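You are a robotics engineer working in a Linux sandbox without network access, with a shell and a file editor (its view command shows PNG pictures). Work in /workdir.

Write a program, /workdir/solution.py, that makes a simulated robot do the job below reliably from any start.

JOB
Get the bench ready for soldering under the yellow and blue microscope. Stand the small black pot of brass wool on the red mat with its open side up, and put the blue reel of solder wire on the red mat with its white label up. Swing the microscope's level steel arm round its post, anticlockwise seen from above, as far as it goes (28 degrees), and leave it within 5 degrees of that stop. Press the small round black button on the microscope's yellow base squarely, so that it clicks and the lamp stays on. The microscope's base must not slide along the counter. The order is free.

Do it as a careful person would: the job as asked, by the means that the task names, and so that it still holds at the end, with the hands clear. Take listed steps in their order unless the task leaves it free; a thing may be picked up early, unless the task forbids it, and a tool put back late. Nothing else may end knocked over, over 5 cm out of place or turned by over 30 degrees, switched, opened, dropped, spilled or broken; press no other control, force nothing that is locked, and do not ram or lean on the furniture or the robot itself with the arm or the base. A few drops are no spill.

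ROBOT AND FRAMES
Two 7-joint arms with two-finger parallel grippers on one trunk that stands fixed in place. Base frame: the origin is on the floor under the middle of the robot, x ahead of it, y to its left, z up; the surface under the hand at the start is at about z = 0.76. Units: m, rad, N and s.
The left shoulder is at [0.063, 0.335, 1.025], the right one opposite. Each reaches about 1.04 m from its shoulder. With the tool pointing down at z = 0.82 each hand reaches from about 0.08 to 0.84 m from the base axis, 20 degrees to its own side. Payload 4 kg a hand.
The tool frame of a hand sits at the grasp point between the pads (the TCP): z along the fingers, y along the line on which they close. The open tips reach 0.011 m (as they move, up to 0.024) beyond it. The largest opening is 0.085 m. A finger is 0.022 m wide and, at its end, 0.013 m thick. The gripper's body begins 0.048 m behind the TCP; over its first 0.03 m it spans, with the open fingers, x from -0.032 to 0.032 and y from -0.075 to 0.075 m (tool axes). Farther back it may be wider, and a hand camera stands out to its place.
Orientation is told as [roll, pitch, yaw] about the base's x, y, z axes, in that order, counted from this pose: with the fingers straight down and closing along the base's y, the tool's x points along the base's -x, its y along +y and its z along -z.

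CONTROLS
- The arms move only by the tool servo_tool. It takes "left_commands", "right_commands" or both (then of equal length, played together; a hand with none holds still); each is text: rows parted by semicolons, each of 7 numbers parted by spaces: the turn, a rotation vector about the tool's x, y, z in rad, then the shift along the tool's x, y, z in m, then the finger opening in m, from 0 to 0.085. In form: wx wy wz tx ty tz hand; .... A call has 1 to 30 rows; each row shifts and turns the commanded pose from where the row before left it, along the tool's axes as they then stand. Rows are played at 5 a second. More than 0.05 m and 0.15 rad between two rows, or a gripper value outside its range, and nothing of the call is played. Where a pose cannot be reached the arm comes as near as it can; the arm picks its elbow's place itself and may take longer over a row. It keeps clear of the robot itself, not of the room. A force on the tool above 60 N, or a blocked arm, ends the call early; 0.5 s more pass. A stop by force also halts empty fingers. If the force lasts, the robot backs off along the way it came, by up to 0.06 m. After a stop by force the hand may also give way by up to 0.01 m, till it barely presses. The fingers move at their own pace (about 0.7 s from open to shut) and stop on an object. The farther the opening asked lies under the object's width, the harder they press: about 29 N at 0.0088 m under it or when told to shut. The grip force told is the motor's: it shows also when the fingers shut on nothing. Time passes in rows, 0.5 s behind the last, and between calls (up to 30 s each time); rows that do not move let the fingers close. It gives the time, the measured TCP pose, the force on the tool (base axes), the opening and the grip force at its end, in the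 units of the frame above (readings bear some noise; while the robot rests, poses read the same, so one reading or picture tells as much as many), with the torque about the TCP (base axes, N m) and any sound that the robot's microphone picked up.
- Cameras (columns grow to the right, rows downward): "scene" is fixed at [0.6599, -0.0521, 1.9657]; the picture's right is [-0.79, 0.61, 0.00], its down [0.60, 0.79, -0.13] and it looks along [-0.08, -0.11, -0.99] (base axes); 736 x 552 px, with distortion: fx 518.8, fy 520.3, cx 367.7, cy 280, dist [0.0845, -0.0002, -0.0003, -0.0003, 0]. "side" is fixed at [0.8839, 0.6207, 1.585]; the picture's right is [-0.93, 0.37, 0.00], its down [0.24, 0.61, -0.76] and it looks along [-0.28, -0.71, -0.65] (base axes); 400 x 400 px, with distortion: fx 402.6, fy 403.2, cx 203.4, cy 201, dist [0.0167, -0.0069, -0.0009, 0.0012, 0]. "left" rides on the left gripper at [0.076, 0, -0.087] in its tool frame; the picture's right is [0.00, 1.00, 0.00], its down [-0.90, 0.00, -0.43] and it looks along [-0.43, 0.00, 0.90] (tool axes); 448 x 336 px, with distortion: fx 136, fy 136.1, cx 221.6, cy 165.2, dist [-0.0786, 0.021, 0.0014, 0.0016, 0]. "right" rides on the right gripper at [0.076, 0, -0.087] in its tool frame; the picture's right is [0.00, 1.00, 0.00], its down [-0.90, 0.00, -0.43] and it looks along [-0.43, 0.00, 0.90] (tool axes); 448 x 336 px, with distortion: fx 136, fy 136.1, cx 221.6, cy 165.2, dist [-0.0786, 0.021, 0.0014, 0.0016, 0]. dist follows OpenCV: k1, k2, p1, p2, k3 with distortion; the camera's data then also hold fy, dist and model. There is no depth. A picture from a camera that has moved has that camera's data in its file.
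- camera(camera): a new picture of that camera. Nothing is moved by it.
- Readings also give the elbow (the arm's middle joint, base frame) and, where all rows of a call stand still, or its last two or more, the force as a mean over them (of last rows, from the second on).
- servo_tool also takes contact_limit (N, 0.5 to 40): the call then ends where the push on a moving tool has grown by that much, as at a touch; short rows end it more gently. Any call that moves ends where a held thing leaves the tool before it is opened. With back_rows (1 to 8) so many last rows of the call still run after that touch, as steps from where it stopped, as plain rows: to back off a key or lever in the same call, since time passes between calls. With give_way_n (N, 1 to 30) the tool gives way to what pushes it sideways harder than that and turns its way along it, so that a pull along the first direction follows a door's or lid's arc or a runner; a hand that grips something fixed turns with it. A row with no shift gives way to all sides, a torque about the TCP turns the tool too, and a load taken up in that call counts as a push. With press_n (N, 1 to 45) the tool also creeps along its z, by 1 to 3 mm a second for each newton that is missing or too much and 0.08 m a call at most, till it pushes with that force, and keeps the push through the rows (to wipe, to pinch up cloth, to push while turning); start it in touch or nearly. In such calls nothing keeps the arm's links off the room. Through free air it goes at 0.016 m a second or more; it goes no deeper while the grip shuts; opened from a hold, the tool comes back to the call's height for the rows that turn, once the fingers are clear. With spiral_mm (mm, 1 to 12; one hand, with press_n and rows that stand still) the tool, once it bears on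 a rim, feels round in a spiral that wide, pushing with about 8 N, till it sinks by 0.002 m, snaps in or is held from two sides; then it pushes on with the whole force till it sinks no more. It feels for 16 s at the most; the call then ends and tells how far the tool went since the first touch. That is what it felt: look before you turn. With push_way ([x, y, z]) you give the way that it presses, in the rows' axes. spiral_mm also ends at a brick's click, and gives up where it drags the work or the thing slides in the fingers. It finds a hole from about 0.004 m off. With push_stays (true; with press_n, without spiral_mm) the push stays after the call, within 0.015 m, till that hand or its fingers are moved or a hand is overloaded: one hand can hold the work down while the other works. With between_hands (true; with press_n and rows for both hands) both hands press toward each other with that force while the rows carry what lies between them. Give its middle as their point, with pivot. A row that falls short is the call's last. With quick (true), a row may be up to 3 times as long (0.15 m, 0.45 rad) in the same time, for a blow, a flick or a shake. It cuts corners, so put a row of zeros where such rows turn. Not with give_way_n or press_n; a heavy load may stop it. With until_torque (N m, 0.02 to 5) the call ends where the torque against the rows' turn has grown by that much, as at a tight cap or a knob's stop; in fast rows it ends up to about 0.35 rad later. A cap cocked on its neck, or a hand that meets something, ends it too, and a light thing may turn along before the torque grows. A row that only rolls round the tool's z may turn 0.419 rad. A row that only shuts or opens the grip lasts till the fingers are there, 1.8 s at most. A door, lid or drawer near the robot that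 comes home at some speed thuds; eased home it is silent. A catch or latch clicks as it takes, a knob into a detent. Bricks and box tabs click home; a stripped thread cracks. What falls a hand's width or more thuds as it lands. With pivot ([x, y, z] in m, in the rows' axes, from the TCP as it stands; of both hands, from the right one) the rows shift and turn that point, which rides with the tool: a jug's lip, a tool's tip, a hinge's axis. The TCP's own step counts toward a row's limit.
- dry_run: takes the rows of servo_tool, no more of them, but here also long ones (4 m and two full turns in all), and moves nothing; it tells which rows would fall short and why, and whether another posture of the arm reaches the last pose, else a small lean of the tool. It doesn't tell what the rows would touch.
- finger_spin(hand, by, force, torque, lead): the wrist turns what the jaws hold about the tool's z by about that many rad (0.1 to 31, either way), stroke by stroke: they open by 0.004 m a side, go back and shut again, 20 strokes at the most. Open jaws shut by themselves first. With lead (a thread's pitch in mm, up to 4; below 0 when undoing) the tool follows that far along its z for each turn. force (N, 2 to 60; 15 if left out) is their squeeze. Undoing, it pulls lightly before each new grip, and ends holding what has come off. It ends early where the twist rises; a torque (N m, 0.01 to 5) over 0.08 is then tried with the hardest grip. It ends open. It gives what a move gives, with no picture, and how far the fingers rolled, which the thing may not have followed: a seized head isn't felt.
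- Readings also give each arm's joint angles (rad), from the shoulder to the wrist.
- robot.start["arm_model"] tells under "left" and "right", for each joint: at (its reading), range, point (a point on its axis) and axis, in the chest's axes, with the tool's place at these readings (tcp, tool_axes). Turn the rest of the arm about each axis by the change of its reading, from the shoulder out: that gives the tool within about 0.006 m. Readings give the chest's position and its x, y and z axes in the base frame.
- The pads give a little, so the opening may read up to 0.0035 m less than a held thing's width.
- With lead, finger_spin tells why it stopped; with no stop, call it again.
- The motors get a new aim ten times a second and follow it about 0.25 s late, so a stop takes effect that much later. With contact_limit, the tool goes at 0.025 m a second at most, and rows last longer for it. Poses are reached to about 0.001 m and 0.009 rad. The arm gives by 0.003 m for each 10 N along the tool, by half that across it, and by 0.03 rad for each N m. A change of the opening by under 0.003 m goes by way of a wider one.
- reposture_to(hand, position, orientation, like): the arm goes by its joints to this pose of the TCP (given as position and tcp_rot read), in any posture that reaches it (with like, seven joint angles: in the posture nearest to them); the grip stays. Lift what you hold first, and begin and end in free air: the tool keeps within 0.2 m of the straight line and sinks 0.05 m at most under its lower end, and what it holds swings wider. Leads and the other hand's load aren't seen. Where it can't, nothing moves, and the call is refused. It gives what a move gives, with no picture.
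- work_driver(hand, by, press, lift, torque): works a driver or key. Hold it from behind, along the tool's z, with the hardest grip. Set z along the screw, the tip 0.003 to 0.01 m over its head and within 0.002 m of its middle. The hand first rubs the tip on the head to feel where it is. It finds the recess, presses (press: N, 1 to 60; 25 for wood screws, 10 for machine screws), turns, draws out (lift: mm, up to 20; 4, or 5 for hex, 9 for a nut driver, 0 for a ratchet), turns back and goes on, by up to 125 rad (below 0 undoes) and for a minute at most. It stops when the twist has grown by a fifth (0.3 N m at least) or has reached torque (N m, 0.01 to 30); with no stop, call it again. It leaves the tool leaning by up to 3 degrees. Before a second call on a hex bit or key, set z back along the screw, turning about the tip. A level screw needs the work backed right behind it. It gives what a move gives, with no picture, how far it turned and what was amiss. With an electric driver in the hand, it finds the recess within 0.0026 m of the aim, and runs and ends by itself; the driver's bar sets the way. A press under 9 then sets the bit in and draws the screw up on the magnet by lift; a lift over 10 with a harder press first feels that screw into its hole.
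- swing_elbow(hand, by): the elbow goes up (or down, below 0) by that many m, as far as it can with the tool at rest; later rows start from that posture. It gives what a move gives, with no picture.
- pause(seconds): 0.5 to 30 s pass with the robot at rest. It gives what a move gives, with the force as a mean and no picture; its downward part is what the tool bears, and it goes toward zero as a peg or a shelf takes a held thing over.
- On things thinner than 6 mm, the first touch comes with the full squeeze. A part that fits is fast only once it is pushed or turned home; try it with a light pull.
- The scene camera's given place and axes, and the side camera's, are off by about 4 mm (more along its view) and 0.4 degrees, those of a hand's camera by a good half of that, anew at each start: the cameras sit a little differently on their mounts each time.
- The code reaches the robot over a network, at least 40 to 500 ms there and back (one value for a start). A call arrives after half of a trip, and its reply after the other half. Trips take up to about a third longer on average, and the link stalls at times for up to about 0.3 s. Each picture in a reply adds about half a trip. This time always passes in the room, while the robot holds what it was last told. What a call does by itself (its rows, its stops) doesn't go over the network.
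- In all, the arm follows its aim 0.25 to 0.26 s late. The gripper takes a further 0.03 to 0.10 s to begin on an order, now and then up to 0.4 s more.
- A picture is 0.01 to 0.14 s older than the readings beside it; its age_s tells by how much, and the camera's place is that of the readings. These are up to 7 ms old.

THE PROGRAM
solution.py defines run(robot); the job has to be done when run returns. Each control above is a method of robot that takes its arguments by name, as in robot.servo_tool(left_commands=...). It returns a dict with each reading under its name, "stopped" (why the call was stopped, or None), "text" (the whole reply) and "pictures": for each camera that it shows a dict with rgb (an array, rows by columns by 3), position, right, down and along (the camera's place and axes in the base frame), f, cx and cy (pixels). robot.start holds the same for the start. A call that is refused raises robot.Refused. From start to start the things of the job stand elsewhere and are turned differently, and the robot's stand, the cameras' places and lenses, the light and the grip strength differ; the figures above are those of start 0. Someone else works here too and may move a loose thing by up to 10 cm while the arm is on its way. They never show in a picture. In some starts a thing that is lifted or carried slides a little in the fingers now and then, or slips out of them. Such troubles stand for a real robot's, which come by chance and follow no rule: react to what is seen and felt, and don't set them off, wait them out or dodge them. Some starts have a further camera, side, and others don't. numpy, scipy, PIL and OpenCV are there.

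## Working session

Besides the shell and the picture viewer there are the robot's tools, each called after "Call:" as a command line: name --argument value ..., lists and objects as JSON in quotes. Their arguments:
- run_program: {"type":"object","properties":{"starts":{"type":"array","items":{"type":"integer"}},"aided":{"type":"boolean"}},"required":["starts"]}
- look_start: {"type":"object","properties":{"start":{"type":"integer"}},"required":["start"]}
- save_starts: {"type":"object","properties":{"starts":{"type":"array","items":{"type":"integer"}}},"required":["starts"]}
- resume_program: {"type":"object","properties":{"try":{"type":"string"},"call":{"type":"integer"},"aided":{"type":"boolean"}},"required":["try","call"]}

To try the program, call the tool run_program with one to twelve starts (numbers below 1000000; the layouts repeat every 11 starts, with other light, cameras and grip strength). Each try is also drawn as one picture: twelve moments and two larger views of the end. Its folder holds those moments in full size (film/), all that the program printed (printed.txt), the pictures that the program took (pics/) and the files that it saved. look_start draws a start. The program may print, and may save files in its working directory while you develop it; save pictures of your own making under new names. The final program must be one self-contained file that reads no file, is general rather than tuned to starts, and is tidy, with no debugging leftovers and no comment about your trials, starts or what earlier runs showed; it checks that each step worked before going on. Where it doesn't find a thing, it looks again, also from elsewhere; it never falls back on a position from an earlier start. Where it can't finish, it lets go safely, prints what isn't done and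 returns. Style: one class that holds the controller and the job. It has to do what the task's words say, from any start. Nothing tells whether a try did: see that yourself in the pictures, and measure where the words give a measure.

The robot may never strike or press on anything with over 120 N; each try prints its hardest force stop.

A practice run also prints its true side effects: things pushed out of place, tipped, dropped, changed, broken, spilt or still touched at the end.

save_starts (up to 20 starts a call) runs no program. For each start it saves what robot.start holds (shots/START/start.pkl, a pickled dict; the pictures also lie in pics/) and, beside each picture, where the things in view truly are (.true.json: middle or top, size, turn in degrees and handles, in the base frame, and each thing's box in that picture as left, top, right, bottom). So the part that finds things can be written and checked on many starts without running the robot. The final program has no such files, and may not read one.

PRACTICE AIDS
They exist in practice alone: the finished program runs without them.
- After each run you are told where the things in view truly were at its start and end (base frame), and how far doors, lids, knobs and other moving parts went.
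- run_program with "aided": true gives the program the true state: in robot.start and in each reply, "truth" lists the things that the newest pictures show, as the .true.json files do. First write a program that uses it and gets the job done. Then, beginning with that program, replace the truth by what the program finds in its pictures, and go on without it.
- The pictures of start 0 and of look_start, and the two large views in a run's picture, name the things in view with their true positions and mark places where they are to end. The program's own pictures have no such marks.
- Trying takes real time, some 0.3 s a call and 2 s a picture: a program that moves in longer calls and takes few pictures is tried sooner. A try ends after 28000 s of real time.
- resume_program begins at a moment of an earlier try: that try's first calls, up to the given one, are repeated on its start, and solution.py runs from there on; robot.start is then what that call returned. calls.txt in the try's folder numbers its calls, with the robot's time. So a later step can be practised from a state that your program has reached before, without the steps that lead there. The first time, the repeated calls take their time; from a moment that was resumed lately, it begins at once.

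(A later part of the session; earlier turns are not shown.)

View /workdir/view/a.png

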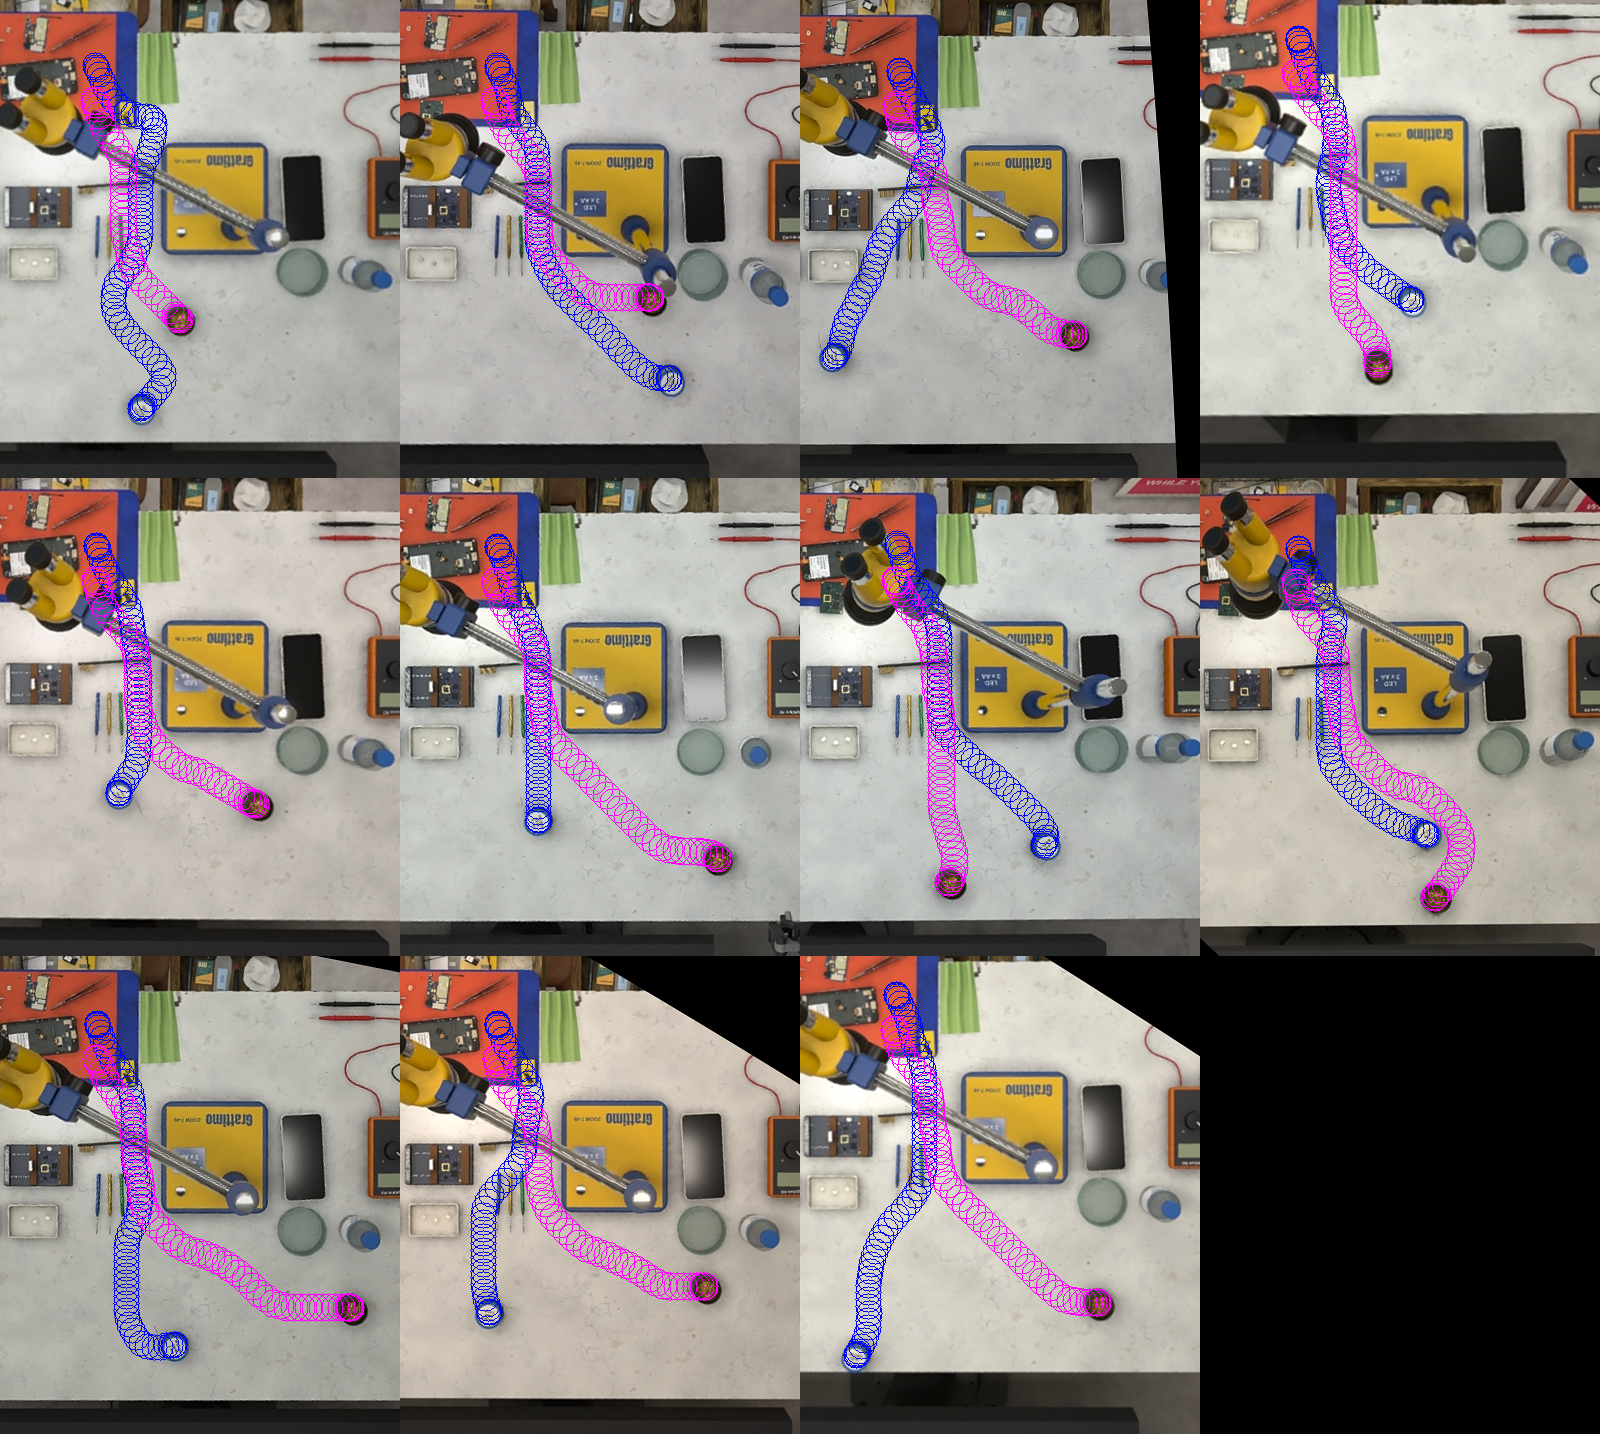

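```bash
cd /workdir; ls; wc -l dev/main.py; sed -n 1,420p dev/main.py
```

```text
dev
pics
runs
shots
solution.py
start0
view
1135 dev/main.py
"""Gets the bench ready for soldering under the microscope.

The lamp's button is pressed, the microscope's arm is swung to its stop, and then the pot of brass
wool and the reel of solder are carried to bare places on the red mat. The mat lies too far off for a
hand that points down, so both are gripped with the hand nearly level and go in low, under the
microscope's arm. Every move is first rehearsed on a model of the robot and the microscope.

Poses are 4 x 4 matrices of the tool frame. A place is (x, y, yaw) on the bench. A solid is a cylinder
(one end, other end, radius). A pattern is a list of (shade, points): where a thing shows which colour.
"""
import itertools
from collections import namedtuple

import cv2
import numpy as np
from scipy import ndimage
from scipy.sparse import coo_matrix
from scipy.sparse.csgraph import dijkstra
from scipy.spatial.transform import Rotation

DEGREE = np.pi / 180
UP = np.array([0.0, 0.0, 1.0])
BENCH = 0.76
HANDS = ("right", "left")
WIDE_OPEN = 0.085
TOOL_DOWN = np.diag([-1.0, 1.0, -1.0])

# Spheres (x, y, z, radius) that cover the hand, in the tool frame, and the sizes of the arm.
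HAND_SPHERES = np.array(
    [(0, 0, 0.005, 0.028), (0, 0, -0.075, 0.038), (-0.04, 0, -0.1, 0.025), (0.082, 0, -0.096, 0.023)]
    + [(0, side * y, z, 0.02) for side in (-1, 1) for y, z in ((0.04, 0), (0.06, -0.04), (0.06, -0.075))]
    + [(0.055, y, -0.15, 0.026) for y in (-0.025, 0.025)]
    + [(0, 0, z, 0.043) for z in (-0.12, -0.155, -0.19, -0.225, -0.26)]
    + [(0, 0, -0.31, 0.055)])
UPPER_ARM, FOREARM, WRIST_TO_TCP, LINK_RADIUS = 0.421, 0.314, 0.31, 0.052

# The microscope, with the foot of its post as origin.
BASE_LOW, BASE_HIGH, BASE_TOP = np.array([-0.05, -0.06]), np.array([0.15, 0.13]), 0.022
PLATE_LOW, PLATE_HIGH = np.array([-0.04, -0.052]), np.array([0.14, 0.122])
BUTTON = np.array([-0.01, 0.095, 0.024])
ROD_HEIGHT, ROD_RADIUS, HEAD_REACH, TRAVEL = 0.262, 0.01, 0.352, 28 * DEGREE
STAND_SOLIDS = [((0, 0, 0), (0, 0, 0.34), 0.013), ((0, 0, 0), (0, 0, 0.04), 0.025),
                ((0, 0, 0.2), (0, 0, 0.29), 0.025)]
ARM_SOLIDS = [((0, 0, ROD_HEIGHT), (0.27, 0, ROD_HEIGHT), ROD_RADIUS),
              ((0.289, -0.008, 0.21), (0.289, -0.008, 0.295), 0.038),
              ((HEAD_REACH, 0, 0.112), (HEAD_REACH, 0, 0.29), 0.046),
              ((0.38, 0, 0.25), (0.38, 0, 0.37), 0.048)]
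MAT_TOP = 0.005

# How the pot and the reel are held and carried.
CARRY_DIP, BEYOND_TCP, STAND_OFF = 23 * DEGREE, 0.007, 0.055
BENCH_LIFT, MAT_LIFT, ENTRY_HEIGHT = 0.035, 0.02, 0.26
MAP_CORNER, MAP_SHAPE, MAP_CELL = np.array([0.15, -0.9]), (250, 450), 0.004


def ramp(value, low, high):
    return np.clip((value - low) / (high - low), 0, 1)


def wrap(angle):
    return (angle + np.pi) % (2 * np.pi) - np.pi


def heading(angle):
    return np.stack([np.cos(angle), np.sin(angle), np.zeros_like(angle)], -1)


def lattice(*axes):
    return np.stack(np.meshgrid(*axes, indexing="ij"), -1)


def rings(radii, height, count=16):
    circle = heading(np.arange(count) * 2 * np.pi / count)
    return np.concatenate([radius * circle + height * UP for radius in radii])


def patch(xs, ys, height):
    return lattice(np.linspace(*xs), np.linspace(*ys), [height]).reshape(-1, 3)


def plate_outline(outward):
    low, high = PLATE_LOW, PLATE_HIGH
    return np.concatenate([
        patch((low[0] - outward, high[0] + outward, 2), (low[1] + 0.015, high[1] - 0.015, 12), BASE_TOP),
        patch((low[0] + 0.015, high[0] - 0.015, 12), (low[1] - outward, high[1] + outward, 2), BASE_TOP)])


def put(points, place):
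    """Takes points from the axes of one or more places on the bench to the base frame."""
    x, y, yaw = np.moveaxis(np.asarray(place, float), -1, 0)[..., None]
    u, v, height = np.asarray(points, float).T
    cos, sin = np.cos(yaw), np.sin(yaw)
    return np.stack([x + u * cos - v * sin, y + u * sin + v * cos, 0 * x + BENCH + height], -1)


def tool_pose(point, azimuth, dip):
    """The pose whose fingers point toward azimuth and dip below level, with the camera on top."""
    fingers = np.cos(dip) * heading(azimuth) - np.sin(dip) * UP
    across = heading(azimuth - np.pi / 2)
    pose = np.zeros(np.shape(point)[:-1] + (4, 4))
    for column, value in enumerate((np.cross(across, fingers), across, fingers, point)):
        pose[..., :3, column] = value
    pose[..., 3, 3] = 1
    return pose


def level_pose(place, height):
    """The carrying pose, at this height over the bench, for a thing at this place."""
    point = put([(-BEYOND_TCP, 0, 0)], place)[..., 0, :] + np.multiply.outer(height, UP)
    return tool_pose(point, np.asarray(place)[..., 2], CARRY_DIP)


def raised(pose, z):
    pose = pose.copy()
    pose[2, 3] = z
    return pose


def behind(place, distance):
    return place - distance * heading(place[..., 2])


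def hand_spheres(poses):
    return HAND_SPHERES[:, :3] @ poses[:, :3, :3].transpose(0, 2, 1) + poses[:, None, :3, 3]


def subdivide(path, step, turn=0.1):
    """Adds poses to a path until no two in a row differ by more than step and turn."""
    poses = [path[0]]
    for start, end in zip(path[:-1], path[1:]):
        shift = end[:3, 3] - start[:3, 3]
        twist = Rotation.from_matrix(start[:3, :3].T @ end[:3, :3]).as_rotvec()
        count = int(np.ceil(max(np.linalg.norm(shift) / step, np.linalg.norm(twist) / turn, 1e-3)))
        for share in np.arange(1, count + 1) / count:
            pose = start.copy()
            pose[:3, 3] += share * shift
            pose[:3, :3] = start[:3, :3] @ Rotation.from_rotvec(share * twist).as_matrix()
            poses.append(pose)
    return np.array(poses)


def gap(points, solids):
    """The distance from each point to the nearest solid."""
    nearest = np.full(points.shape[:-1], np.inf)
    for start, end, radius in solids:
        length = np.linalg.norm(end - start)
        offset = points - (start + end) / 2
        along = offset @ (end - start) / length
        across = np.sqrt(np.maximum(np.einsum("...i,...i", offset, offset) - along ** 2, 0))
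        beyond = np.maximum(np.abs(along) - length / 2, 0)
        nearest = np.minimum(nearest, np.hypot(np.maximum(across - radius, 0), beyond))
    return nearest


Thing = namedtuple("Thing", "name radius height grip_height least_score pattern")
POT = Thing("pot of brass wool", 0.026, 0.028, 0.025, 0.32, [
    ("brass", rings((0.006, 0.012), 0.025, 8)),
    ("brass", rings((0.016, 0.018), 0.025)),
    ("dark", rings((0.023, 0.0245), 0.028)),
    ("light", rings((0.038,), 0.014))])
REEL = Thing("reel of solder", 0.024, 0.022, 0.023, 0.47, [
    ("white", rings((0.008, 0.015, 0.0175), 0.022)),
    ("blue", rings((0.0205, 0.0228), 0.022)),
    ("not blue", rings((0.036,), 0.011))])
LABEL_PATTERN = [
    ("ink", np.concatenate([patch((-0.007, 0.007, 8), (y, y + 0.002, 2), REEL.height) for y in (-0.008, -0.001, 0.006)])),
    ("ink", np.concatenate([patch((x, x + 0.003, 3), (0.006, 0.008, 2), REEL.height) for x in (-0.012, 0.009)])),
    ("not ink", np.concatenate([patch((-0.007, 0.007, 8), (-0.0035, 0.0035, 2), REEL.height),
                                patch((-0.012, 0.012, 2), (-0.007, 0.0, 4), REEL.height)]))]
TAIL_FROM_LABEL, TAIL_TOLERANCE = 217 * DEGREE, 33 * DEGREE
PLATE_MIDDLE = np.append((PLATE_LOW + PLATE_HIGH) / 2, 0)
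PLATE_PATTERN = [("yellow", rings((0.03, 0.055, 0.075), BASE_TOP, 12)),
                 ("not yellow", rings((0.135,), BASE_TOP))]
BASE_PATTERN = [
    ("yellow", np.concatenate([plate_outline(-0.0015), plate_outline(-0.005)]) - PLATE_MIDDLE),
    ("not yellow", np.concatenate([plate_outline(0.0015), plate_outline(0.005)]) - PLATE_MIDDLE),
    ("not yellow", np.concatenate([patch((0.028, 0.064, 4), (0.056, 0.104, 4), BASE_TOP),
                                   rings((0.018,), 0.03), rings((0.003,), 0, 6) + BUTTON]) - PLATE_MIDDLE)]
BUTTON_PATTERN = [("not yellow", rings((0.003, 0.006, 0.0075), BUTTON[2])),
                  ("yellow", rings((0.0095, 0.011, 0.014), BASE_TOP))]
ARM_PATTERN = [
    ("blue", np.concatenate([patch((0.27, 0.3, 4), (-0.02, 0.02, 9), height) for height in (0.25, 0.27, 0.293)])),
    ("yellow", np.concatenate([rings((0.02, 0.032, 0.038), height) for height in (0.24, 0.28)]) + (HEAD_REACH, 0, 0))]


class SolderingBench:
    def __init__(self, robot):
        self.robot = robot
        self.reading = robot.start
        self.aim = {hand: self.tcp(hand) for hand in HANDS}
        self.opening = dict.fromkeys(HANDS, WIDE_OPEN)
        self.arms = {hand: self.read_arm_model(hand) for hand in HANDS}
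        self.parked = set()
        self.random = np.random.default_rng(0)
        self.base = None
        self.arm_angle = None
        self.scene_shift = np.zeros(3)
        self.close_view = None
        self.mat = np.zeros(MAP_SHAPE, bool)
        self.bare_mat = self.to_mat = None
        self.places = {}
        self.tail = None
        self.map_points = lattice(*(MAP_CORNER[i] + MAP_CELL * np.arange(MAP_SHAPE[i]) for i in (0, 1)), [BENCH])[:, :, 0]

    # ------------------------------------------------------------------ the model of the arms

    def read_arm_model(self, hand):
        start = self.robot.start
        model, axes, chest = start["arm_model"][hand], np.array(start["chest axes"]), np.array(start["chest position"])
        tool = np.eye(4)
        tool[:3, :3] = Rotation.from_matrix((np.array(model["tool_axes"]) @ axes).T).as_matrix()
        tool[:3, 3] = np.array(model["tcp"]) @ axes + chest
        directions = np.array(model["axis"]) @ axes
        return {"at": np.array(model["at"]), "range": np.array(model["range"]).T, "tool": tool,
                "point": np.array(model["point"]) @ axes + chest,
                "axis": directions / np.linalg.norm(directions, axis=1, keepdims=True)}

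    def tcp(self, hand):
        pose = np.eye(4)
        pose[:3, :3] = Rotation.from_euler("xyz", self.reading[hand + "_tcp_rot"]).as_matrix() @ TOOL_DOWN
        pose[:3, 3] = self.reading[hand + "_position"]
        return pose

    def joints(self, hand):
        return np.array([self.reading[hand + "_joint angles"]])

    def chain(self, hand, postures):
        """The tool's pose, and the joints' points and axes, for each posture."""
        arm = self.arms[hand]
        frame = np.tile(np.eye(4), (len(postures), 1, 1))
        joint = frame.copy()
        points, axes = [], []
        for point, axis, angle in zip(arm["point"], arm["axis"], (postures - arm["at"]).T):
            points.append(frame[:, :3, :3] @ point + frame[:, :3, 3])
            axes.append(frame[:, :3, :3] @ axis)
            joint[:, :3, :3] = Rotation.from_rotvec(angle[:, None] * axis).as_matrix()
            joint[:, :3, 3] = point - joint[:, :3, :3] @ point
            frame = frame @ joint
        return frame @ arm["tool"], np.stack(points, 1), np.stack(axes, 1)

    def reach(self, hand, postures, pose, rounds):
        """Takes each posture to the pose with the least joint motion, as the robot's servo does."""
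        low, high = self.arms[hand]["range"]
        for _ in range(rounds):
            tool, points, axes = self.chain(hand, postures)
            turn = Rotation.from_matrix(pose[:3, :3] @ tool[:, :3, :3].transpose(0, 2, 1)).as_rotvec()
            error = np.concatenate([pose[:3, 3] - tool[:, :3, 3], 0.3 * turn], 1)
            effect = np.concatenate([np.cross(axes, tool[:, None, :3, 3] - points), 0.3 * axes], 2)
            damped = effect.transpose(0, 2, 1) @ effect + 1e-4 * np.eye(6)
            change = (effect @ np.linalg.solve(damped, error[..., None]))[..., 0]
            change /= np.maximum(1, np.abs(change).max(1, keepdims=True) / 0.3)
            postures = np.clip(postures + change, low + 0.08, high - 0.08)
        return postures, np.linalg.norm(error, axis=1) < 0.002

    def microscope_solids(self, with_arm=True):
        if self.base is None:
            return [(np.array([1.5, 0, 0]), np.array([1.5, 0, BENCH + 0.37]), 1.0)]
        solids = [(*put([start, end], self.base), radius) for start, end, radius in STAND_SOLIDS]
        if with_arm:
            place = (*self.base[:2], self.arm_angle)
            solids += [(*put([start, end], place), radius) for start, end, radius in ARM_SOLIDS]
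        return solids

    def trunk_solids(self):
        shoulders = [self.arms[hand]["point"][1] for hand in HANDS]
        return [(0 * UP, 2 * UP, 0.045)] + [(point * (1, 1, 0), point + 0.06 * UP, 0.06) for point in shoulders]

    def clearance(self, hand, postures, solids, hand_low=False):
        """How near each posture comes to the solids, the robot itself and what may stand on the bench."""
        other = HANDS[hand == HANDS[0]]
        other_tool, other_points, _ = self.chain(other, self.joints(other))
        corners = [*other_points[0, [1, 3, 5]], other_tool[0, :3, 3]]
        solids = solids + list(zip(corners[:-1], corners[1:], (0.07, 0.07, 0.1)))
        tool, points, _ = self.chain(hand, postures)
        shoulder, elbow, wrist = (points[:, [i]] for i in (1, 3, 5))
        share = np.linspace(0, 1, 9)[:, None]
        upper_arm, forearm = elbow + share[:6] * (shoulder - elbow), elbow + share * (wrist - elbow)
        links = np.concatenate([upper_arm, forearm], 1)
        spheres = hand_spheres(tool)
        radii = HAND_SPHERES[:, 3]
        gaps = [gap(spheres, solids + self.trunk_solids()) - radii,
                gap(links, solids + self.trunk_solids()[:1]) - LINK_RADIUS,
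                np.linalg.norm(spheres[:, None] - upper_arm[:, :, None], axis=3).min(1) - radii - LINK_RADIUS,
                links[..., 2] - LINK_RADIUS - (BENCH + 0.05)]
        if not hand_low:
            gaps.append(spheres[..., 2] - radii - (BENCH + 0.15))
        return np.concatenate(gaps, 1).min(1)

    def rehearse(self, hand, postures, path, solids):
        """Rates how well the arm follows the path from each posture: below 0 it can't do so safely."""
        trace, able = [], np.ones(len(postures), bool)
        for pose in subdivide(path, 0.02):
            postures, reached = self.reach(hand, postures, pose, 3)
            able &= reached
            trace.append(postures)
        trace = np.array(trace)
        room = self.clearance(hand, trace.reshape(-1, 7), solids, hand_low=True).reshape(len(trace), -1).min(0)
        low, high = self.arms[hand]["range"]
        slack = np.minimum(trace - low, high - trace).min((0, 2))
        elbow = self.chain(hand, trace.reshape(-1, 7))[1][:, 3, 2].reshape(len(trace), -1).min(0)
        rating = 100 * np.minimum(room, 0.035) + 3 * np.minimum(slack, 0.35) + 4 * (elbow - BENCH)
        return np.where(able & (room > 0.008) & (slack > 0.1), rating, -1)

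    def joint_route(self, hand, goal):
        """Postures that lead to the goal through free air: straight, or by the best of many detours."""
        start, solids = self.joints(hand)[0], self.microscope_solids()
        detours = (start + goal) / 2 + self.random.normal(0, 1, (240, 7)) * np.linspace(0, 0.9, 240)[:, None]
        low, high = self.arms[hand]["range"]
        detours = np.clip(detours, low + 0.15, high - 0.15)
        ends = np.array([start, goal])
        room_at_ends = self.clearance(hand, ends, solids)
        share = np.linspace(0, 1, 25)[:, None]
        for batch in np.split(detours, [1, 40, 120]):
            trace = np.concatenate([end + share * (batch[:, None] - end) for end in ends], 1).reshape(-1, 7)
            from_ends = np.abs(trace[:, None] - ends).max(2)
            needed = np.minimum((room_at_ends - 0.003 + 0.02 * from_ends).min(1), 0.045)
            free = (self.clearance(hand, trace, solids) > needed).reshape(len(batch), -1).all(1)
            if free.any():
                return [batch[free.argmax()], goal]
        return None

    # ------------------------------------------------------------------ moving

    def follow(self, hand, path, step=0.03, turn=0.1, **options):
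        """Moves the tool from its present aim through the poses. Tells why it stopped early, if it did."""
        poses = subdivide([self.aim[hand], *path], step, turn)
        moves = np.linalg.inv(poses[:-1]) @ poses[1:]
        rows = np.column_stack([Rotation.from_matrix(moves[:, :3, :3]).as_rotvec(), moves[:, :3, 3],
                                np.full(len(moves), self.opening[hand])])
        self.parked.discard(hand)
        for first in range(0, len(rows), 30):
            text = "; ".join(" ".join(f"{value:.5f}" for value in row) for row in rows[first:first + 30])
            self.reading = self.robot.servo_tool(**{hand + "_commands": text}, **options)
            self.aim[hand] = poses[min(first + 30, len(rows))]
            if self.reading["stopped"]:
                self.aim[hand] = self.tcp(hand)
                return self.reading["stopped"]
        return None

    def move(self, hand, path, step=0.03, **options):
        stopped = self.follow(hand, path, step, **options)
        if stopped:
            raise RuntimeError(f"the {hand} hand was stopped: {stopped}")

    def set_fingers(self, hand, opening):
        self.opening[hand] = opening
        self.follow(hand, [self.aim[hand]] * 2)

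    def get_ready(self, hand, paths, with_arm=True):
        """Brings the arm to the start of the path that suits it best, in a posture that lasts through it.

        Gives the index of that path, or None if the arm can follow none of them.
        """
        now, (low, high) = self.joints(hand), self.arms[hand]["range"]
        options = []
        for index, path in enumerate(paths):
            seeds = np.concatenate([now, self.random.uniform(0.8 * low, 0.8 * high, (159, 7))])
            postures, reached = self.reach(hand, seeds, path[0], 40)
            postures = postures[reached]
            if len(postures):
                postures = postures[self.clearance(hand, postures, self.microscope_solids()) > 0.03]
            if len(postures):
                rating = self.rehearse(hand, postures, path, self.microscope_solids(with_arm))
                worth = rating - 0.1 * np.abs(postures - now).sum(1)
                options += [(worth[i], index, postures[i]) for i in np.flatnonzero(rating >= 0)]
        for _, index, posture in sorted(options, key=lambda option: -option[0])[:8]:
            route = self.joint_route(hand, posture)
            if route is not None and self.repose(hand, route):
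                self.move(hand, paths[index][:1])
                return index
        return None

    def repose(self, hand, route):
        """Goes by the joints, in steps short enough for the robot to keep to the rehearsed way."""
        self.parked.discard(hand)
        for goal in route:
            start = self.joints(hand)[0]
            count = int(np.ceil(np.abs(goal - start).max() / 0.7 - 0.02))
            for posture in np.linspace(start, goal, count + 1)[1:]:
                pose = self.chain(hand, posture[None])[0][0]
                angles = Rotation.from_matrix(pose[:3, :3] @ TOOL_DOWN).as_euler("xyz")
                try:
                    self.reading = self.robot.reposture_to(
                        hand=hand, position=pose[:3, 3].tolist(), orientation=angles.tolist(), like=posture.tolist())
                except self.robot.Refused:
                    return False
                self.aim[hand] = pose
                if self.reading["stopped"]:
                    self.aim[hand] = self.tcp(hand)
                    raise RuntimeError(f"the {hand} arm was stopped: {self.reading['stopped']}")
        return True

    def any_hand_ready(self, paths, purpose, with_arm=True):
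        for hand in HANDS:
            self.park(but=hand)
            index = self.get_ready(hand, paths, with_arm)
            if index is not None:
                return hand, paths[index]
        raise RuntimeError(f"neither arm can safely reach {purpose}")

    def park(self, but=None):
        """Takes the arms out to their sides, clear of the work and of the cameras' view."""
        for hand in HANDS:
            if hand != but and hand not in self.parked:
                side = np.sign(self.arms[hand]["point"][1][1])
                point = np.array([0.33, 0.6 * side, BENCH + 0.45])
                paths = [[tool_pose(point, azimuth * DEGREE, 85 * DEGREE)] for azimuth in (-120, -60, 0, 60, 120, 180)]
                if self.get_ready(hand, paths) is None:
                    raise RuntimeError(f"the {hand} arm has no free way aside")
                self.parked.add(hand)

    # ------------------------------------------------------------------ seeing

    def look(self, camera):
        if camera in HANDS:
            self.reading = self.robot.pause(seconds=0.5)
        return self.read_picture(camera, self.robot.camera(camera=camera)["pictures"][camera])

    def read_picture(self, camera, picture):
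        """Adds to a picture how well each pixel fits each shade, with the bench top taken as white."""
```

```bash
cd /workdir; sed -n 420,800p dev/main.py
```

```text
        """Adds to a picture how well each pixel fits each shade, with the bench top taken as white."""
        view = {key: np.array(picture[key], float) for key in ("position", "right", "down", "along", "cx", "cy")}
        view.update(camera=camera, fx=picture["f"], fy=picture.get("fy", picture["f"]),
                    dist=picture.get("dist", (0, 0, 0, 0, 0)),
                    solids=[] if self.base is None else self.microscope_solids())
        if camera == "scene":
            view["position"] += self.scene_shift
        rgb = np.asarray(picture["rgb"], np.float32)
        palest = rgb.min(2)
        rgb = rgb / np.median(rgb[palest >= np.percentile(palest, 85)], axis=0)
        red, green, blue = np.moveaxis(rgb, 2, 0)
        top, bottom, brightness = rgb.max(2), rgb.min(2), rgb.sum(2)
        warm = (np.minimum(red, green) - blue) / (top + 0.1) * (red > green)
        shades = {
            "yellow": ramp(warm, 0.05, 0.45) * ramp(top, 0.3, 0.5),
            "brass": ramp(warm, 0.06, 0.26) * ramp(top, 1.1, 0.8),
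            "blue": ramp((blue - red) / (top + 0.1), 0.08, 0.35),
            "red": ramp((red - np.maximum(green, blue)) / (top + 0.1), 0.3, 0.5),
            "dark": ramp(top, 0.6, 0.3) * ramp(warm, 0.35, 0.1),
            "light": ramp(top, 0.2, 0.5) * ramp(warm, 0.3, 0.15),
            "white": ramp(bottom, 0.3, 0.7) * ramp(top - bottom, 0.35, 0.1),
            "bare": ramp(bottom, 0.65, 0.8) * ramp(top - bottom, 0.12, 0.06),
            "ink": ramp(1 - brightness / (ndimage.grey_closing(brightness, 5) + 0.1), 0.02, 0.3),
            "brightness": brightness}
        view["shades"] = {**shades, **{"not " + shade: 1 - shades[shade] for shade in ("yellow", "blue", "red", "ink")}}
        return view

    @staticmethod
    def project(view, points):
        offset = points - view["position"]
        depth = np.maximum(offset @ view["along"], 1e-6)
        x, y = (np.clip(offset @ view[axis] / depth, -3, 3) for axis in ("right", "down"))
        k1, k2, p1, p2, k3 = view["dist"]
        r2 = x * x + y * y
        scale = 1 + r2 * (k1 + r2 * (k2 + r2 * k3))
        column = view["cx"] + view["fx"] * (x * scale + 2 * p1 * x * y + p2 * (r2 + 2 * x * x))
        row = view["cy"] + view["fy"] * (y * scale + 2 * p2 * x * y + p1 * (r2 + 2 * y * y))
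        return np.where(r2 < 9, row, -9), column

    def sample(self, view, shade, points):
        return ndimage.map_coordinates(view["shades"][shade], self.project(view, points), order=1)

    def visible(self, view, points):
        """Which points lie in the picture, behind neither the fingers nor the microscope."""
        seen = self.sample(view, "brightness", points) > 0
        if view["camera"] in HANDS:
            seen &= self.project(view, points)[0] < view["cy"] + 0.08 * view["fy"]
        if view["solids"]:
            rays = view["position"] - points[seen]
            length, run = np.linalg.norm(rays, axis=1), np.zeros(len(rays))
            for _ in range(24):
                room = gap(points[seen] + rays * (run / length)[:, None], view["solids"])
                run = np.minimum(run + room, length)
            seen[seen] = run >= length
        return seen

    def match(self, view, pattern, places, stands):
        level = self.support(places[:, :2])[:, None, None] * UP if stands else 0
        score = np.ones(len(places))
        for shade, points in pattern:
            score *= self.sample(view, shade, put(points, places) + level).mean(1)
        return score

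    def fit(self, view, pattern, guess, span, turn=0.0, stands=False):
        """The place within span and turn of the guess where the pattern fits best, and its score.

        A thing that stands is sought at the height of what lies under it.
        """
        place = np.array(guess, float)
        for span, step, turn, turn_step in ((span, 0.004, turn, 3 * DEGREE),
                                            (min(span, 0.005), 0.001, min(turn, 3 * DEGREE), 0.4 * DEGREE)):
            shifts = step * np.arange(-int(span / step), int(span / step) + 1)
            turns = turn_step * np.arange(-int(turn / turn_step), int(turn / turn_step) + 1)
            places = place + lattice(shifts, shifts, turns).reshape(-1, 3)
            score = self.match(view, pattern, places, stands)
            place = places[score.argmax()]
        weight = np.maximum(score - 0.95 * score.max(), 1e-12)
        return weight @ places / weight.sum(), score.max()

    def map_value(self, chart, points):
        cells = np.moveaxis((points[..., :2] - MAP_CORNER) / MAP_CELL, -1, 0)
        return ndimage.map_coordinates(np.asarray(chart, float), cells, order=1)

    def chart(self, views, shade, height):
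        """A map of where the bench shows this shade; the first view that sees a point decides."""
        known, chart = np.zeros(MAP_SHAPE, bool), np.zeros(MAP_SHAPE)
        for view in views:
            points = self.map_points[~known] + height * UP
            seen = self.visible(view, points)
            chart[~known] = seen * self.sample(view, shade, points)
            known[~known] = seen
        return chart

    def on_base(self, points, margin=0.0):
        offset = points[..., :2] - self.base[:2]
        local = np.stack([offset @ heading(self.base[2] + turn)[:2] for turn in (0, np.pi / 2)], -1)
        return ((local > BASE_LOW - margin) & (local < BASE_HIGH + margin)).all(-1)

    def support(self, points):
        """The height over the bench of what lies under these points."""
        return np.where(self.on_base(points), BASE_TOP, MAT_TOP * self.map_value(self.mat, points))

    def overviews(self):
        """Ever more pictures of the bench: from the fixed cameras, then from the hands."""
        self.park()
        for camera in ("scene", "side"):
            if camera in self.robot.start["pictures"]:
                yield self.look(camera)
        for x, y in ((0.35, -0.2), (0.35, 0.2), (0.35, -0.45), (0.55, 0.0)):
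            pose = tool_pose(np.array([x, y, BENCH + 0.46]), 0.0, 85 * DEGREE)
            yield self.look(self.any_hand_ready([[pose]], "a place to look from")[0])

    def find_base(self, view, guess=None):
        """The place of the microscope's base, or None."""
        if guess is None:
            places = self.map_points[::4, ::4].reshape(-1, 3) * (1, 1, 0)
            middle, turn = places[self.match(view, PLATE_PATTERN, places, False).argmax()], np.pi
        else:
            middle, turn = (*put([PLATE_MIDDLE], guess)[0, :2], guess[2]), 6 * DEGREE
        middle, score = self.fit(view, BASE_PATTERN, middle, 0.032, turn)
        return np.append(put([-PLATE_MIDDLE], middle)[0, :2], middle[2]) if score > 0.2 else None

    def find_arm_angle(self, view, base):
        angles = np.arange(-180, 180, 0.25) * DEGREE
        score = self.match(view, ARM_PATTERN, lattice(base[:1], base[1:2], angles)[0, 0], False)
        weight = np.maximum(score - 0.5 * score.max(), 0)
        return np.angle(weight @ np.exp(1j * angles)) if score.max() > 0.15 else None

    def note_thing(self, view, thing, guess, span, expected):
        """Looks round the guess for the thing, the right way up, and notes its place. Gives the place, or None."""
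        place, score = self.fit(view, thing.pattern, (*guess[:2], 0), span, stands=True)
        print("    score", thing.name, view["camera"], round(score, 2), np.round(place[:2], 4), self.reading["t"])  # DEBUG
        as_expected = expected and np.linalg.norm(place[:2] - guess[:2]) < 0.015
        if score < thing.least_score * (0.6 if as_expected else 1):
            return None
        self.places[thing.name] = place[:2]
        if thing is REEL and np.linalg.norm(view["position"] - put([REEL.height * UP], place)) < 0.22:
            label, score = self.fit(view, LABEL_PATTERN, place, 0.002, np.pi, stands=True)
            self.tail = label[2] + TAIL_FROM_LABEL if score > 0.06 else self.tail
            print("    label", round(label[2] / DEGREE), round(score, 3))  # DEBUG
        return place[:2]

    def find_close_by(self, hand, thing, guess):
        return self.note_thing(self.look(hand), thing, guess, 0.12, expected=True)

    def find_on_bench(self, view, thing):
        """Tells whether the thing's place is known: it is as noted, unless this view shows otherwise."""
        if thing.name in self.places:
            noted = (*self.places[thing.name], 0)
            hidden = not self.visible(view, put(rings((thing.radius + 0.012,), thing.height), noted)).all()
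            if hidden or self.fit(view, thing.pattern, noted, 0.009, stands=True)[1] > 0.6 * thing.least_score:
                return True
            del self.places[thing.name]
        points = self.map_points.reshape(-1, 3)
        places = points[self.sample(view, thing.pattern[0][0], points + thing.height * UP) > 0.2] * (1, 1, 0)
        score = self.match(view, thing.pattern, places, True)
        places, score = places[score > 0.05], score[score > 0.05]
        score *= self.visible(view, put([thing.height * UP], places)[:, 0])
        return score.any() and self.note_thing(view, thing, places[score.argmax()], 0.006, expected=False) is not None

    # ------------------------------------------------------------------ the microscope

    def locate_microscope(self):
        for view in self.overviews():
            rough = self.find_base(view)
            angle = None if rough is None else self.find_arm_angle(view, rough)
            if angle is not None:
                break
        else:
            raise RuntimeError("the microscope was not found")
        self.base, self.arm_angle = rough, angle
        for offset in ((-0.13, 0.1, 0.25), (-0.1, 0.16, 0.3), (-0.16, 0.02, 0.3)):
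            pose = tool_pose(put([offset], rough)[0], rough[2], 65 * DEGREE)
            close_view = self.look(self.any_hand_ready([[pose]], "a view of the microscope")[0])
            exact = self.find_base(close_view, rough)
            if exact is not None:
                break
        else:
            raise RuntimeError("the microscope's base was not seen from close by")
        self.base, self.close_view = exact, close_view
        if view["camera"] == "scene":
            self.scene_shift = (put([PLATE_MIDDLE], exact) - put([PLATE_MIDDLE], rough))[0]
        print("microscope", np.round(rough, 4), np.round(exact, 4), np.degrees(angle))  # DEBUG

    def light_gain(self, before, after):
        """How much brighter the bench under the microscope's head has become, or None if it is hidden."""
        gains = []
        for radii in (np.linspace(0.01, 0.075, 8), np.linspace(0.16, 0.26, 8)):
            points = put(rings(radii, MAT_TOP, 32) + (HEAD_REACH, 0, 0), (*self.base[:2], self.arm_angle))
            points = points[self.visible(before, points) & self.visible(after, points)]
            if len(points) < 8:
                return None
            gains.append(np.median(self.sample(after, "brightness", points) / self.sample(before, "brightness", points)))
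        return gains[0] / gains[1]

    def press_button(self):
        """One press from straight above with shut fingers. Tells whether it clicked."""
        aside = put([BUTTON + (-0.1, 0.05, 0.05)], self.base)[0]
        button = put([BUTTON], self.base)[0]
        points = (aside + 0.2 * UP, aside, button + 0.05 * UP, button + 0.02 * UP)
        paths = [[tool_pose(point, self.base[2] + azimuth * DEGREE, np.pi / 2) for point in points]
                 for azimuth in (60, 100, 140, 180)]
        hand, path = self.any_hand_ready(paths, "the button")
        try:
            self.opening[hand] = 0.06
            self.move(hand, path[1:2])
            self.move(hand, path[2:3], 0.015)
            place, score = self.fit(self.look(hand), BUTTON_PATTERN, (*button[:2], 0), 0.016)
            print("button", np.round(place, 4), score)  # DEBUG
            if score < 0.4:
                raise RuntimeError("the button was not seen under the hand")
            self.set_fingers(hand, 0.0)
            above, below = path[2].copy(), path[2].copy()
            above[:3, 3], below[:3, 3] = (*place[:2], button[2] + 0.034), (*place[:2], button[2] + 0.014)
            self.move(hand, [above], 0.005)
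            self.follow(hand, [below], 0.0007, contact_limit=4)
            print("pressed", self.reading.get("heard"), self.reading[hand + "_position"], self.reading[hand + "_wrist_force"])  # DEBUG
            clicked = "click" in str(self.reading.get("heard"))
            self.follow(hand, [above], 0.005)
            return clicked or "click" in str(self.reading.get("heard"))
        finally:
            self.follow(hand, path[2::-1], 0.02)
            self.set_fingers(hand, WIDE_OPEN)

    def switch_lamp_on(self):
        self.park()
        before = self.look("scene")
        for _ in range(4):
            clicked = self.press_button()
            self.park()
            after = self.look("scene")
            gain = self.light_gain(before, after)
            print("lamp", clicked, gain)  # DEBUG
            if clicked if gain is None else gain > (1.04 if clicked else 1.15):
                return
            before = after
        raise RuntimeError("the lamp does not come on")

    def measure_arm_angle(self):
        for view in self.overviews():
            angle = self.find_arm_angle(view, self.base)
            if angle is not None:
                self.arm_angle = angle
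                return angle
        raise RuntimeError("the microscope's arm was not found")

    def push_arm(self, stop):
        """Pushes the arm round with a finger, the last part step by step.

        Gives the angle at which the stop was felt and the scene camera's view of the arm there, or None.
        """
        def astride(angle, radius=0.175, rise=0.002):
            return tool_pose(put([(radius, 0, ROD_HEIGHT + rise)], (*self.base[:2], angle))[0], angle, 50 * DEGREE)

        def push(angle):
            self.reading = self.robot.pause(seconds=0.5)
            return -np.dot(self.reading[hand + "_mean force"], heading(angle + np.pi / 2))

        start, opening, lead = self.arm_angle, 0.056, 6 * DEGREE
        steps = stop + lead + np.arange(-2.4, 3.5, 0.3) * DEGREE
        arc = [astride(angle) for angle in np.linspace(start, steps[0], 16)]
        path = [astride(start, 0.12, 0.13), astride(start, 0.155, 0.05), *arc, astride(stop, 0.12, 0.13)]
        hand, _ = self.any_hand_ready([path], "the microscope's arm", with_arm=False)
        try:
            self.opening[hand] = opening
            self.move(hand, path[1:2], 0.015)
            self.move(hand, arc[:1], 0.004, contact_limit=5)
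            idle = push(start)
            self.move(hand, arc[1:], 0.003)
            for angle in steps:
                self.move(hand, [astride(angle)])
                force = push(angle) - idle
                force > 1.2 and print("  swing", round(np.degrees(angle - lead - start), 2), round(force, 2))  # DEBUG
                if force > 2.0:
                    return angle - lead, self.look("scene")
            return None
        finally:
            offset = self.tcp(hand)[:2, 3] - self.base[:2]
            self.arm_angle = angle = max(start, start + wrap(np.arctan2(offset[1], offset[0]) - lead - start))
            self.follow(hand, [astride(angle)], 0.003)
            self.follow(hand, [astride(angle, 0.155, 0.05), astride(angle, 0.12, 0.13)], 0.015)
            self.set_fingers(hand, WIDE_OPEN)

    def resting_arm_angle(self):
        """The arm may drift back a little from its stop, so it is watched until it stands still."""
        angle = self.measure_arm_angle()
        for _ in range(10):
            self.reading = self.robot.pause(seconds=4)
            earlier, angle = angle, self.measure_arm_angle()
            print("  arm angle", np.degrees(angle), self.reading["t"])  # DEBUG
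            if abs(angle - earlier) < 0.2 * DEGREE:
                break
        return angle

    def swing_arm(self):
        expected = self.measure_arm_angle() + TRAVEL
        for _ in range(3):
            felt = self.push_arm(expected)
            rest = self.resting_arm_angle()
            if felt is None:
                trouble = "its stop was not felt"
                continue
            stop, view = felt
            seen = self.find_arm_angle(view, self.base)
            short = wrap((stop if seen is None else seen) - rest)
            self.arm_angle = stop - short
            print("short", np.degrees([expected, stop, seen, rest, short]))  # DEBUG
            if short < 5 * DEGREE:
                return
            trouble = f"it comes to rest {short / DEGREE:.1f} degrees from its stop"
        raise RuntimeError(trouble)

    # ------------------------------------------------------------------ planning a carry

    def disc(self, place, radius):
        return np.linalg.norm(self.map_points[..., :2] - place, axis=2) < radius

    def note_mat(self, red):
        """From a map of what is red, notes the mat's outline and its bare parts. Tells whether it is there."""
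        near_head = self.disc(put([(HEAD_REACH, 0, 0)], (*self.base[:2], self.arm_angle))[0, :2], 0.3)
        solid = ndimage.binary_opening((red > 0.5) & near_head, iterations=2)
        labels, count = ndimage.label(ndimage.binary_dilation(solid, iterations=5))
        areas = ndimage.sum(solid, labels, range(count + 1)) * MAP_CELL ** 2
        if areas.max() < 0.008:
            return False
        cells = np.argwhere(solid & (labels == areas.argmax()))[:, ::-1]
        outline = cv2.boxPoints(cv2.minAreaRect(cells.astype(np.float32))).round().astype(np.int32)
        self.mat = cv2.fillConvexPoly(np.zeros(MAP_SHAPE, np.uint8), outline, 1) > 0
        self.to_mat = ndimage.distance_transform_edt(~self.mat) * MAP_CELL
        self.bare_mat = red * (self.to_mat < 0.01)
        return True

    def survey_mat(self):
        views = [self.close_view]
        for view in self.overviews():
            views.append(view)
            if self.note_mat(self.chart(views, "red", MAT_TOP)):
                return
        raise RuntimeError("the red mat was not found")

    def align_mat(self, view):
        """Shifts the map of the mat, which was made from afar, to agree with a view from close by."""
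        red = self.bare_mat > 0.5
        used = ndimage.binary_dilation(red, iterations=3) & ~ndimage.binary_erosion(red, iterations=3)
        used &= self.disc(view["position"][:2], 0.25)
        for place in self.places.values():
            used &= ~self.disc(place + 0.025 * view["along"][:2], 0.045)
        used[used] = self.visible(view, self.map_points[used])
        if min((used & red).sum(), (used & ~red).sum()) > 100:
            pattern = [(shade, self.map_points[used & part] + (MAT_TOP - BENCH) * UP)
                       for shade, part in (("red", red), ("not red", ~red))]
            shift, score = self.fit(view, pattern, (0, 0, 0), 0.016)
            print("  align", np.round(shift, 4), round(score, 2), (used & red).sum(), (used & ~red).sum())  # DEBUG
            if score > 0.5:
                self.note_mat(ndimage.shift(self.bare_mat, shift[:2] / MAP_CELL, order=1))

    def on_mat(self, thing):
        place = self.places.get(thing.name)
        return place is not None and self.mat[self.disc(place, thing.radius - 0.006)].all()

    def rate_mat(self, thing):
        """Bare points on the mat, the thing's room to spare at each, and that with the other thing put in after it."""
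        other = REEL if thing is POT else POT
        cells, step = np.argwhere(self.mat), MAP_CELL / 2
        low, high = MAP_CORNER + MAP_CELL * (cells.min(0) - 3), MAP_CORNER + MAP_CELL * (cells.max(0) + 3)
        points = lattice(np.arange(low[0], high[0], step), np.arange(low[1], high[1], step))
        bare = self.map_value(self.bare_mat, points) > 0.5
        rim = self.map_value(ndimage.binary_erosion(self.mat, iterations=3), points) < 0.5
        to_edge, to_clutter = (ndimage.distance_transform_edt(free, step) for free in (bare, bare | rim))
        room = np.minimum(to_edge + 0.001, to_clutter - 0.005)
        points, room = points[room > 0.02], room[room > 0.02]
        distance = np.linalg.norm(points - self.base[:2], axis=1)
        slack, spacing = np.minimum(room - thing.radius, 0.009), thing.radius + other.radius + 0.003
        if self.on_mat(other):
            merit = slack = np.minimum(slack, np.linalg.norm(points - self.places[other.name], axis=1) - spacing)
        else:
            apart = np.linalg.norm(points[:, None] - points, axis=2) - spacing
            shared = np.minimum(apart, room - other.radius) - 0.02 * (distance > distance[:, None])
            merit = np.minimum(slack, shared.max(1, initial=-1))
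        return points, slack, merit
```

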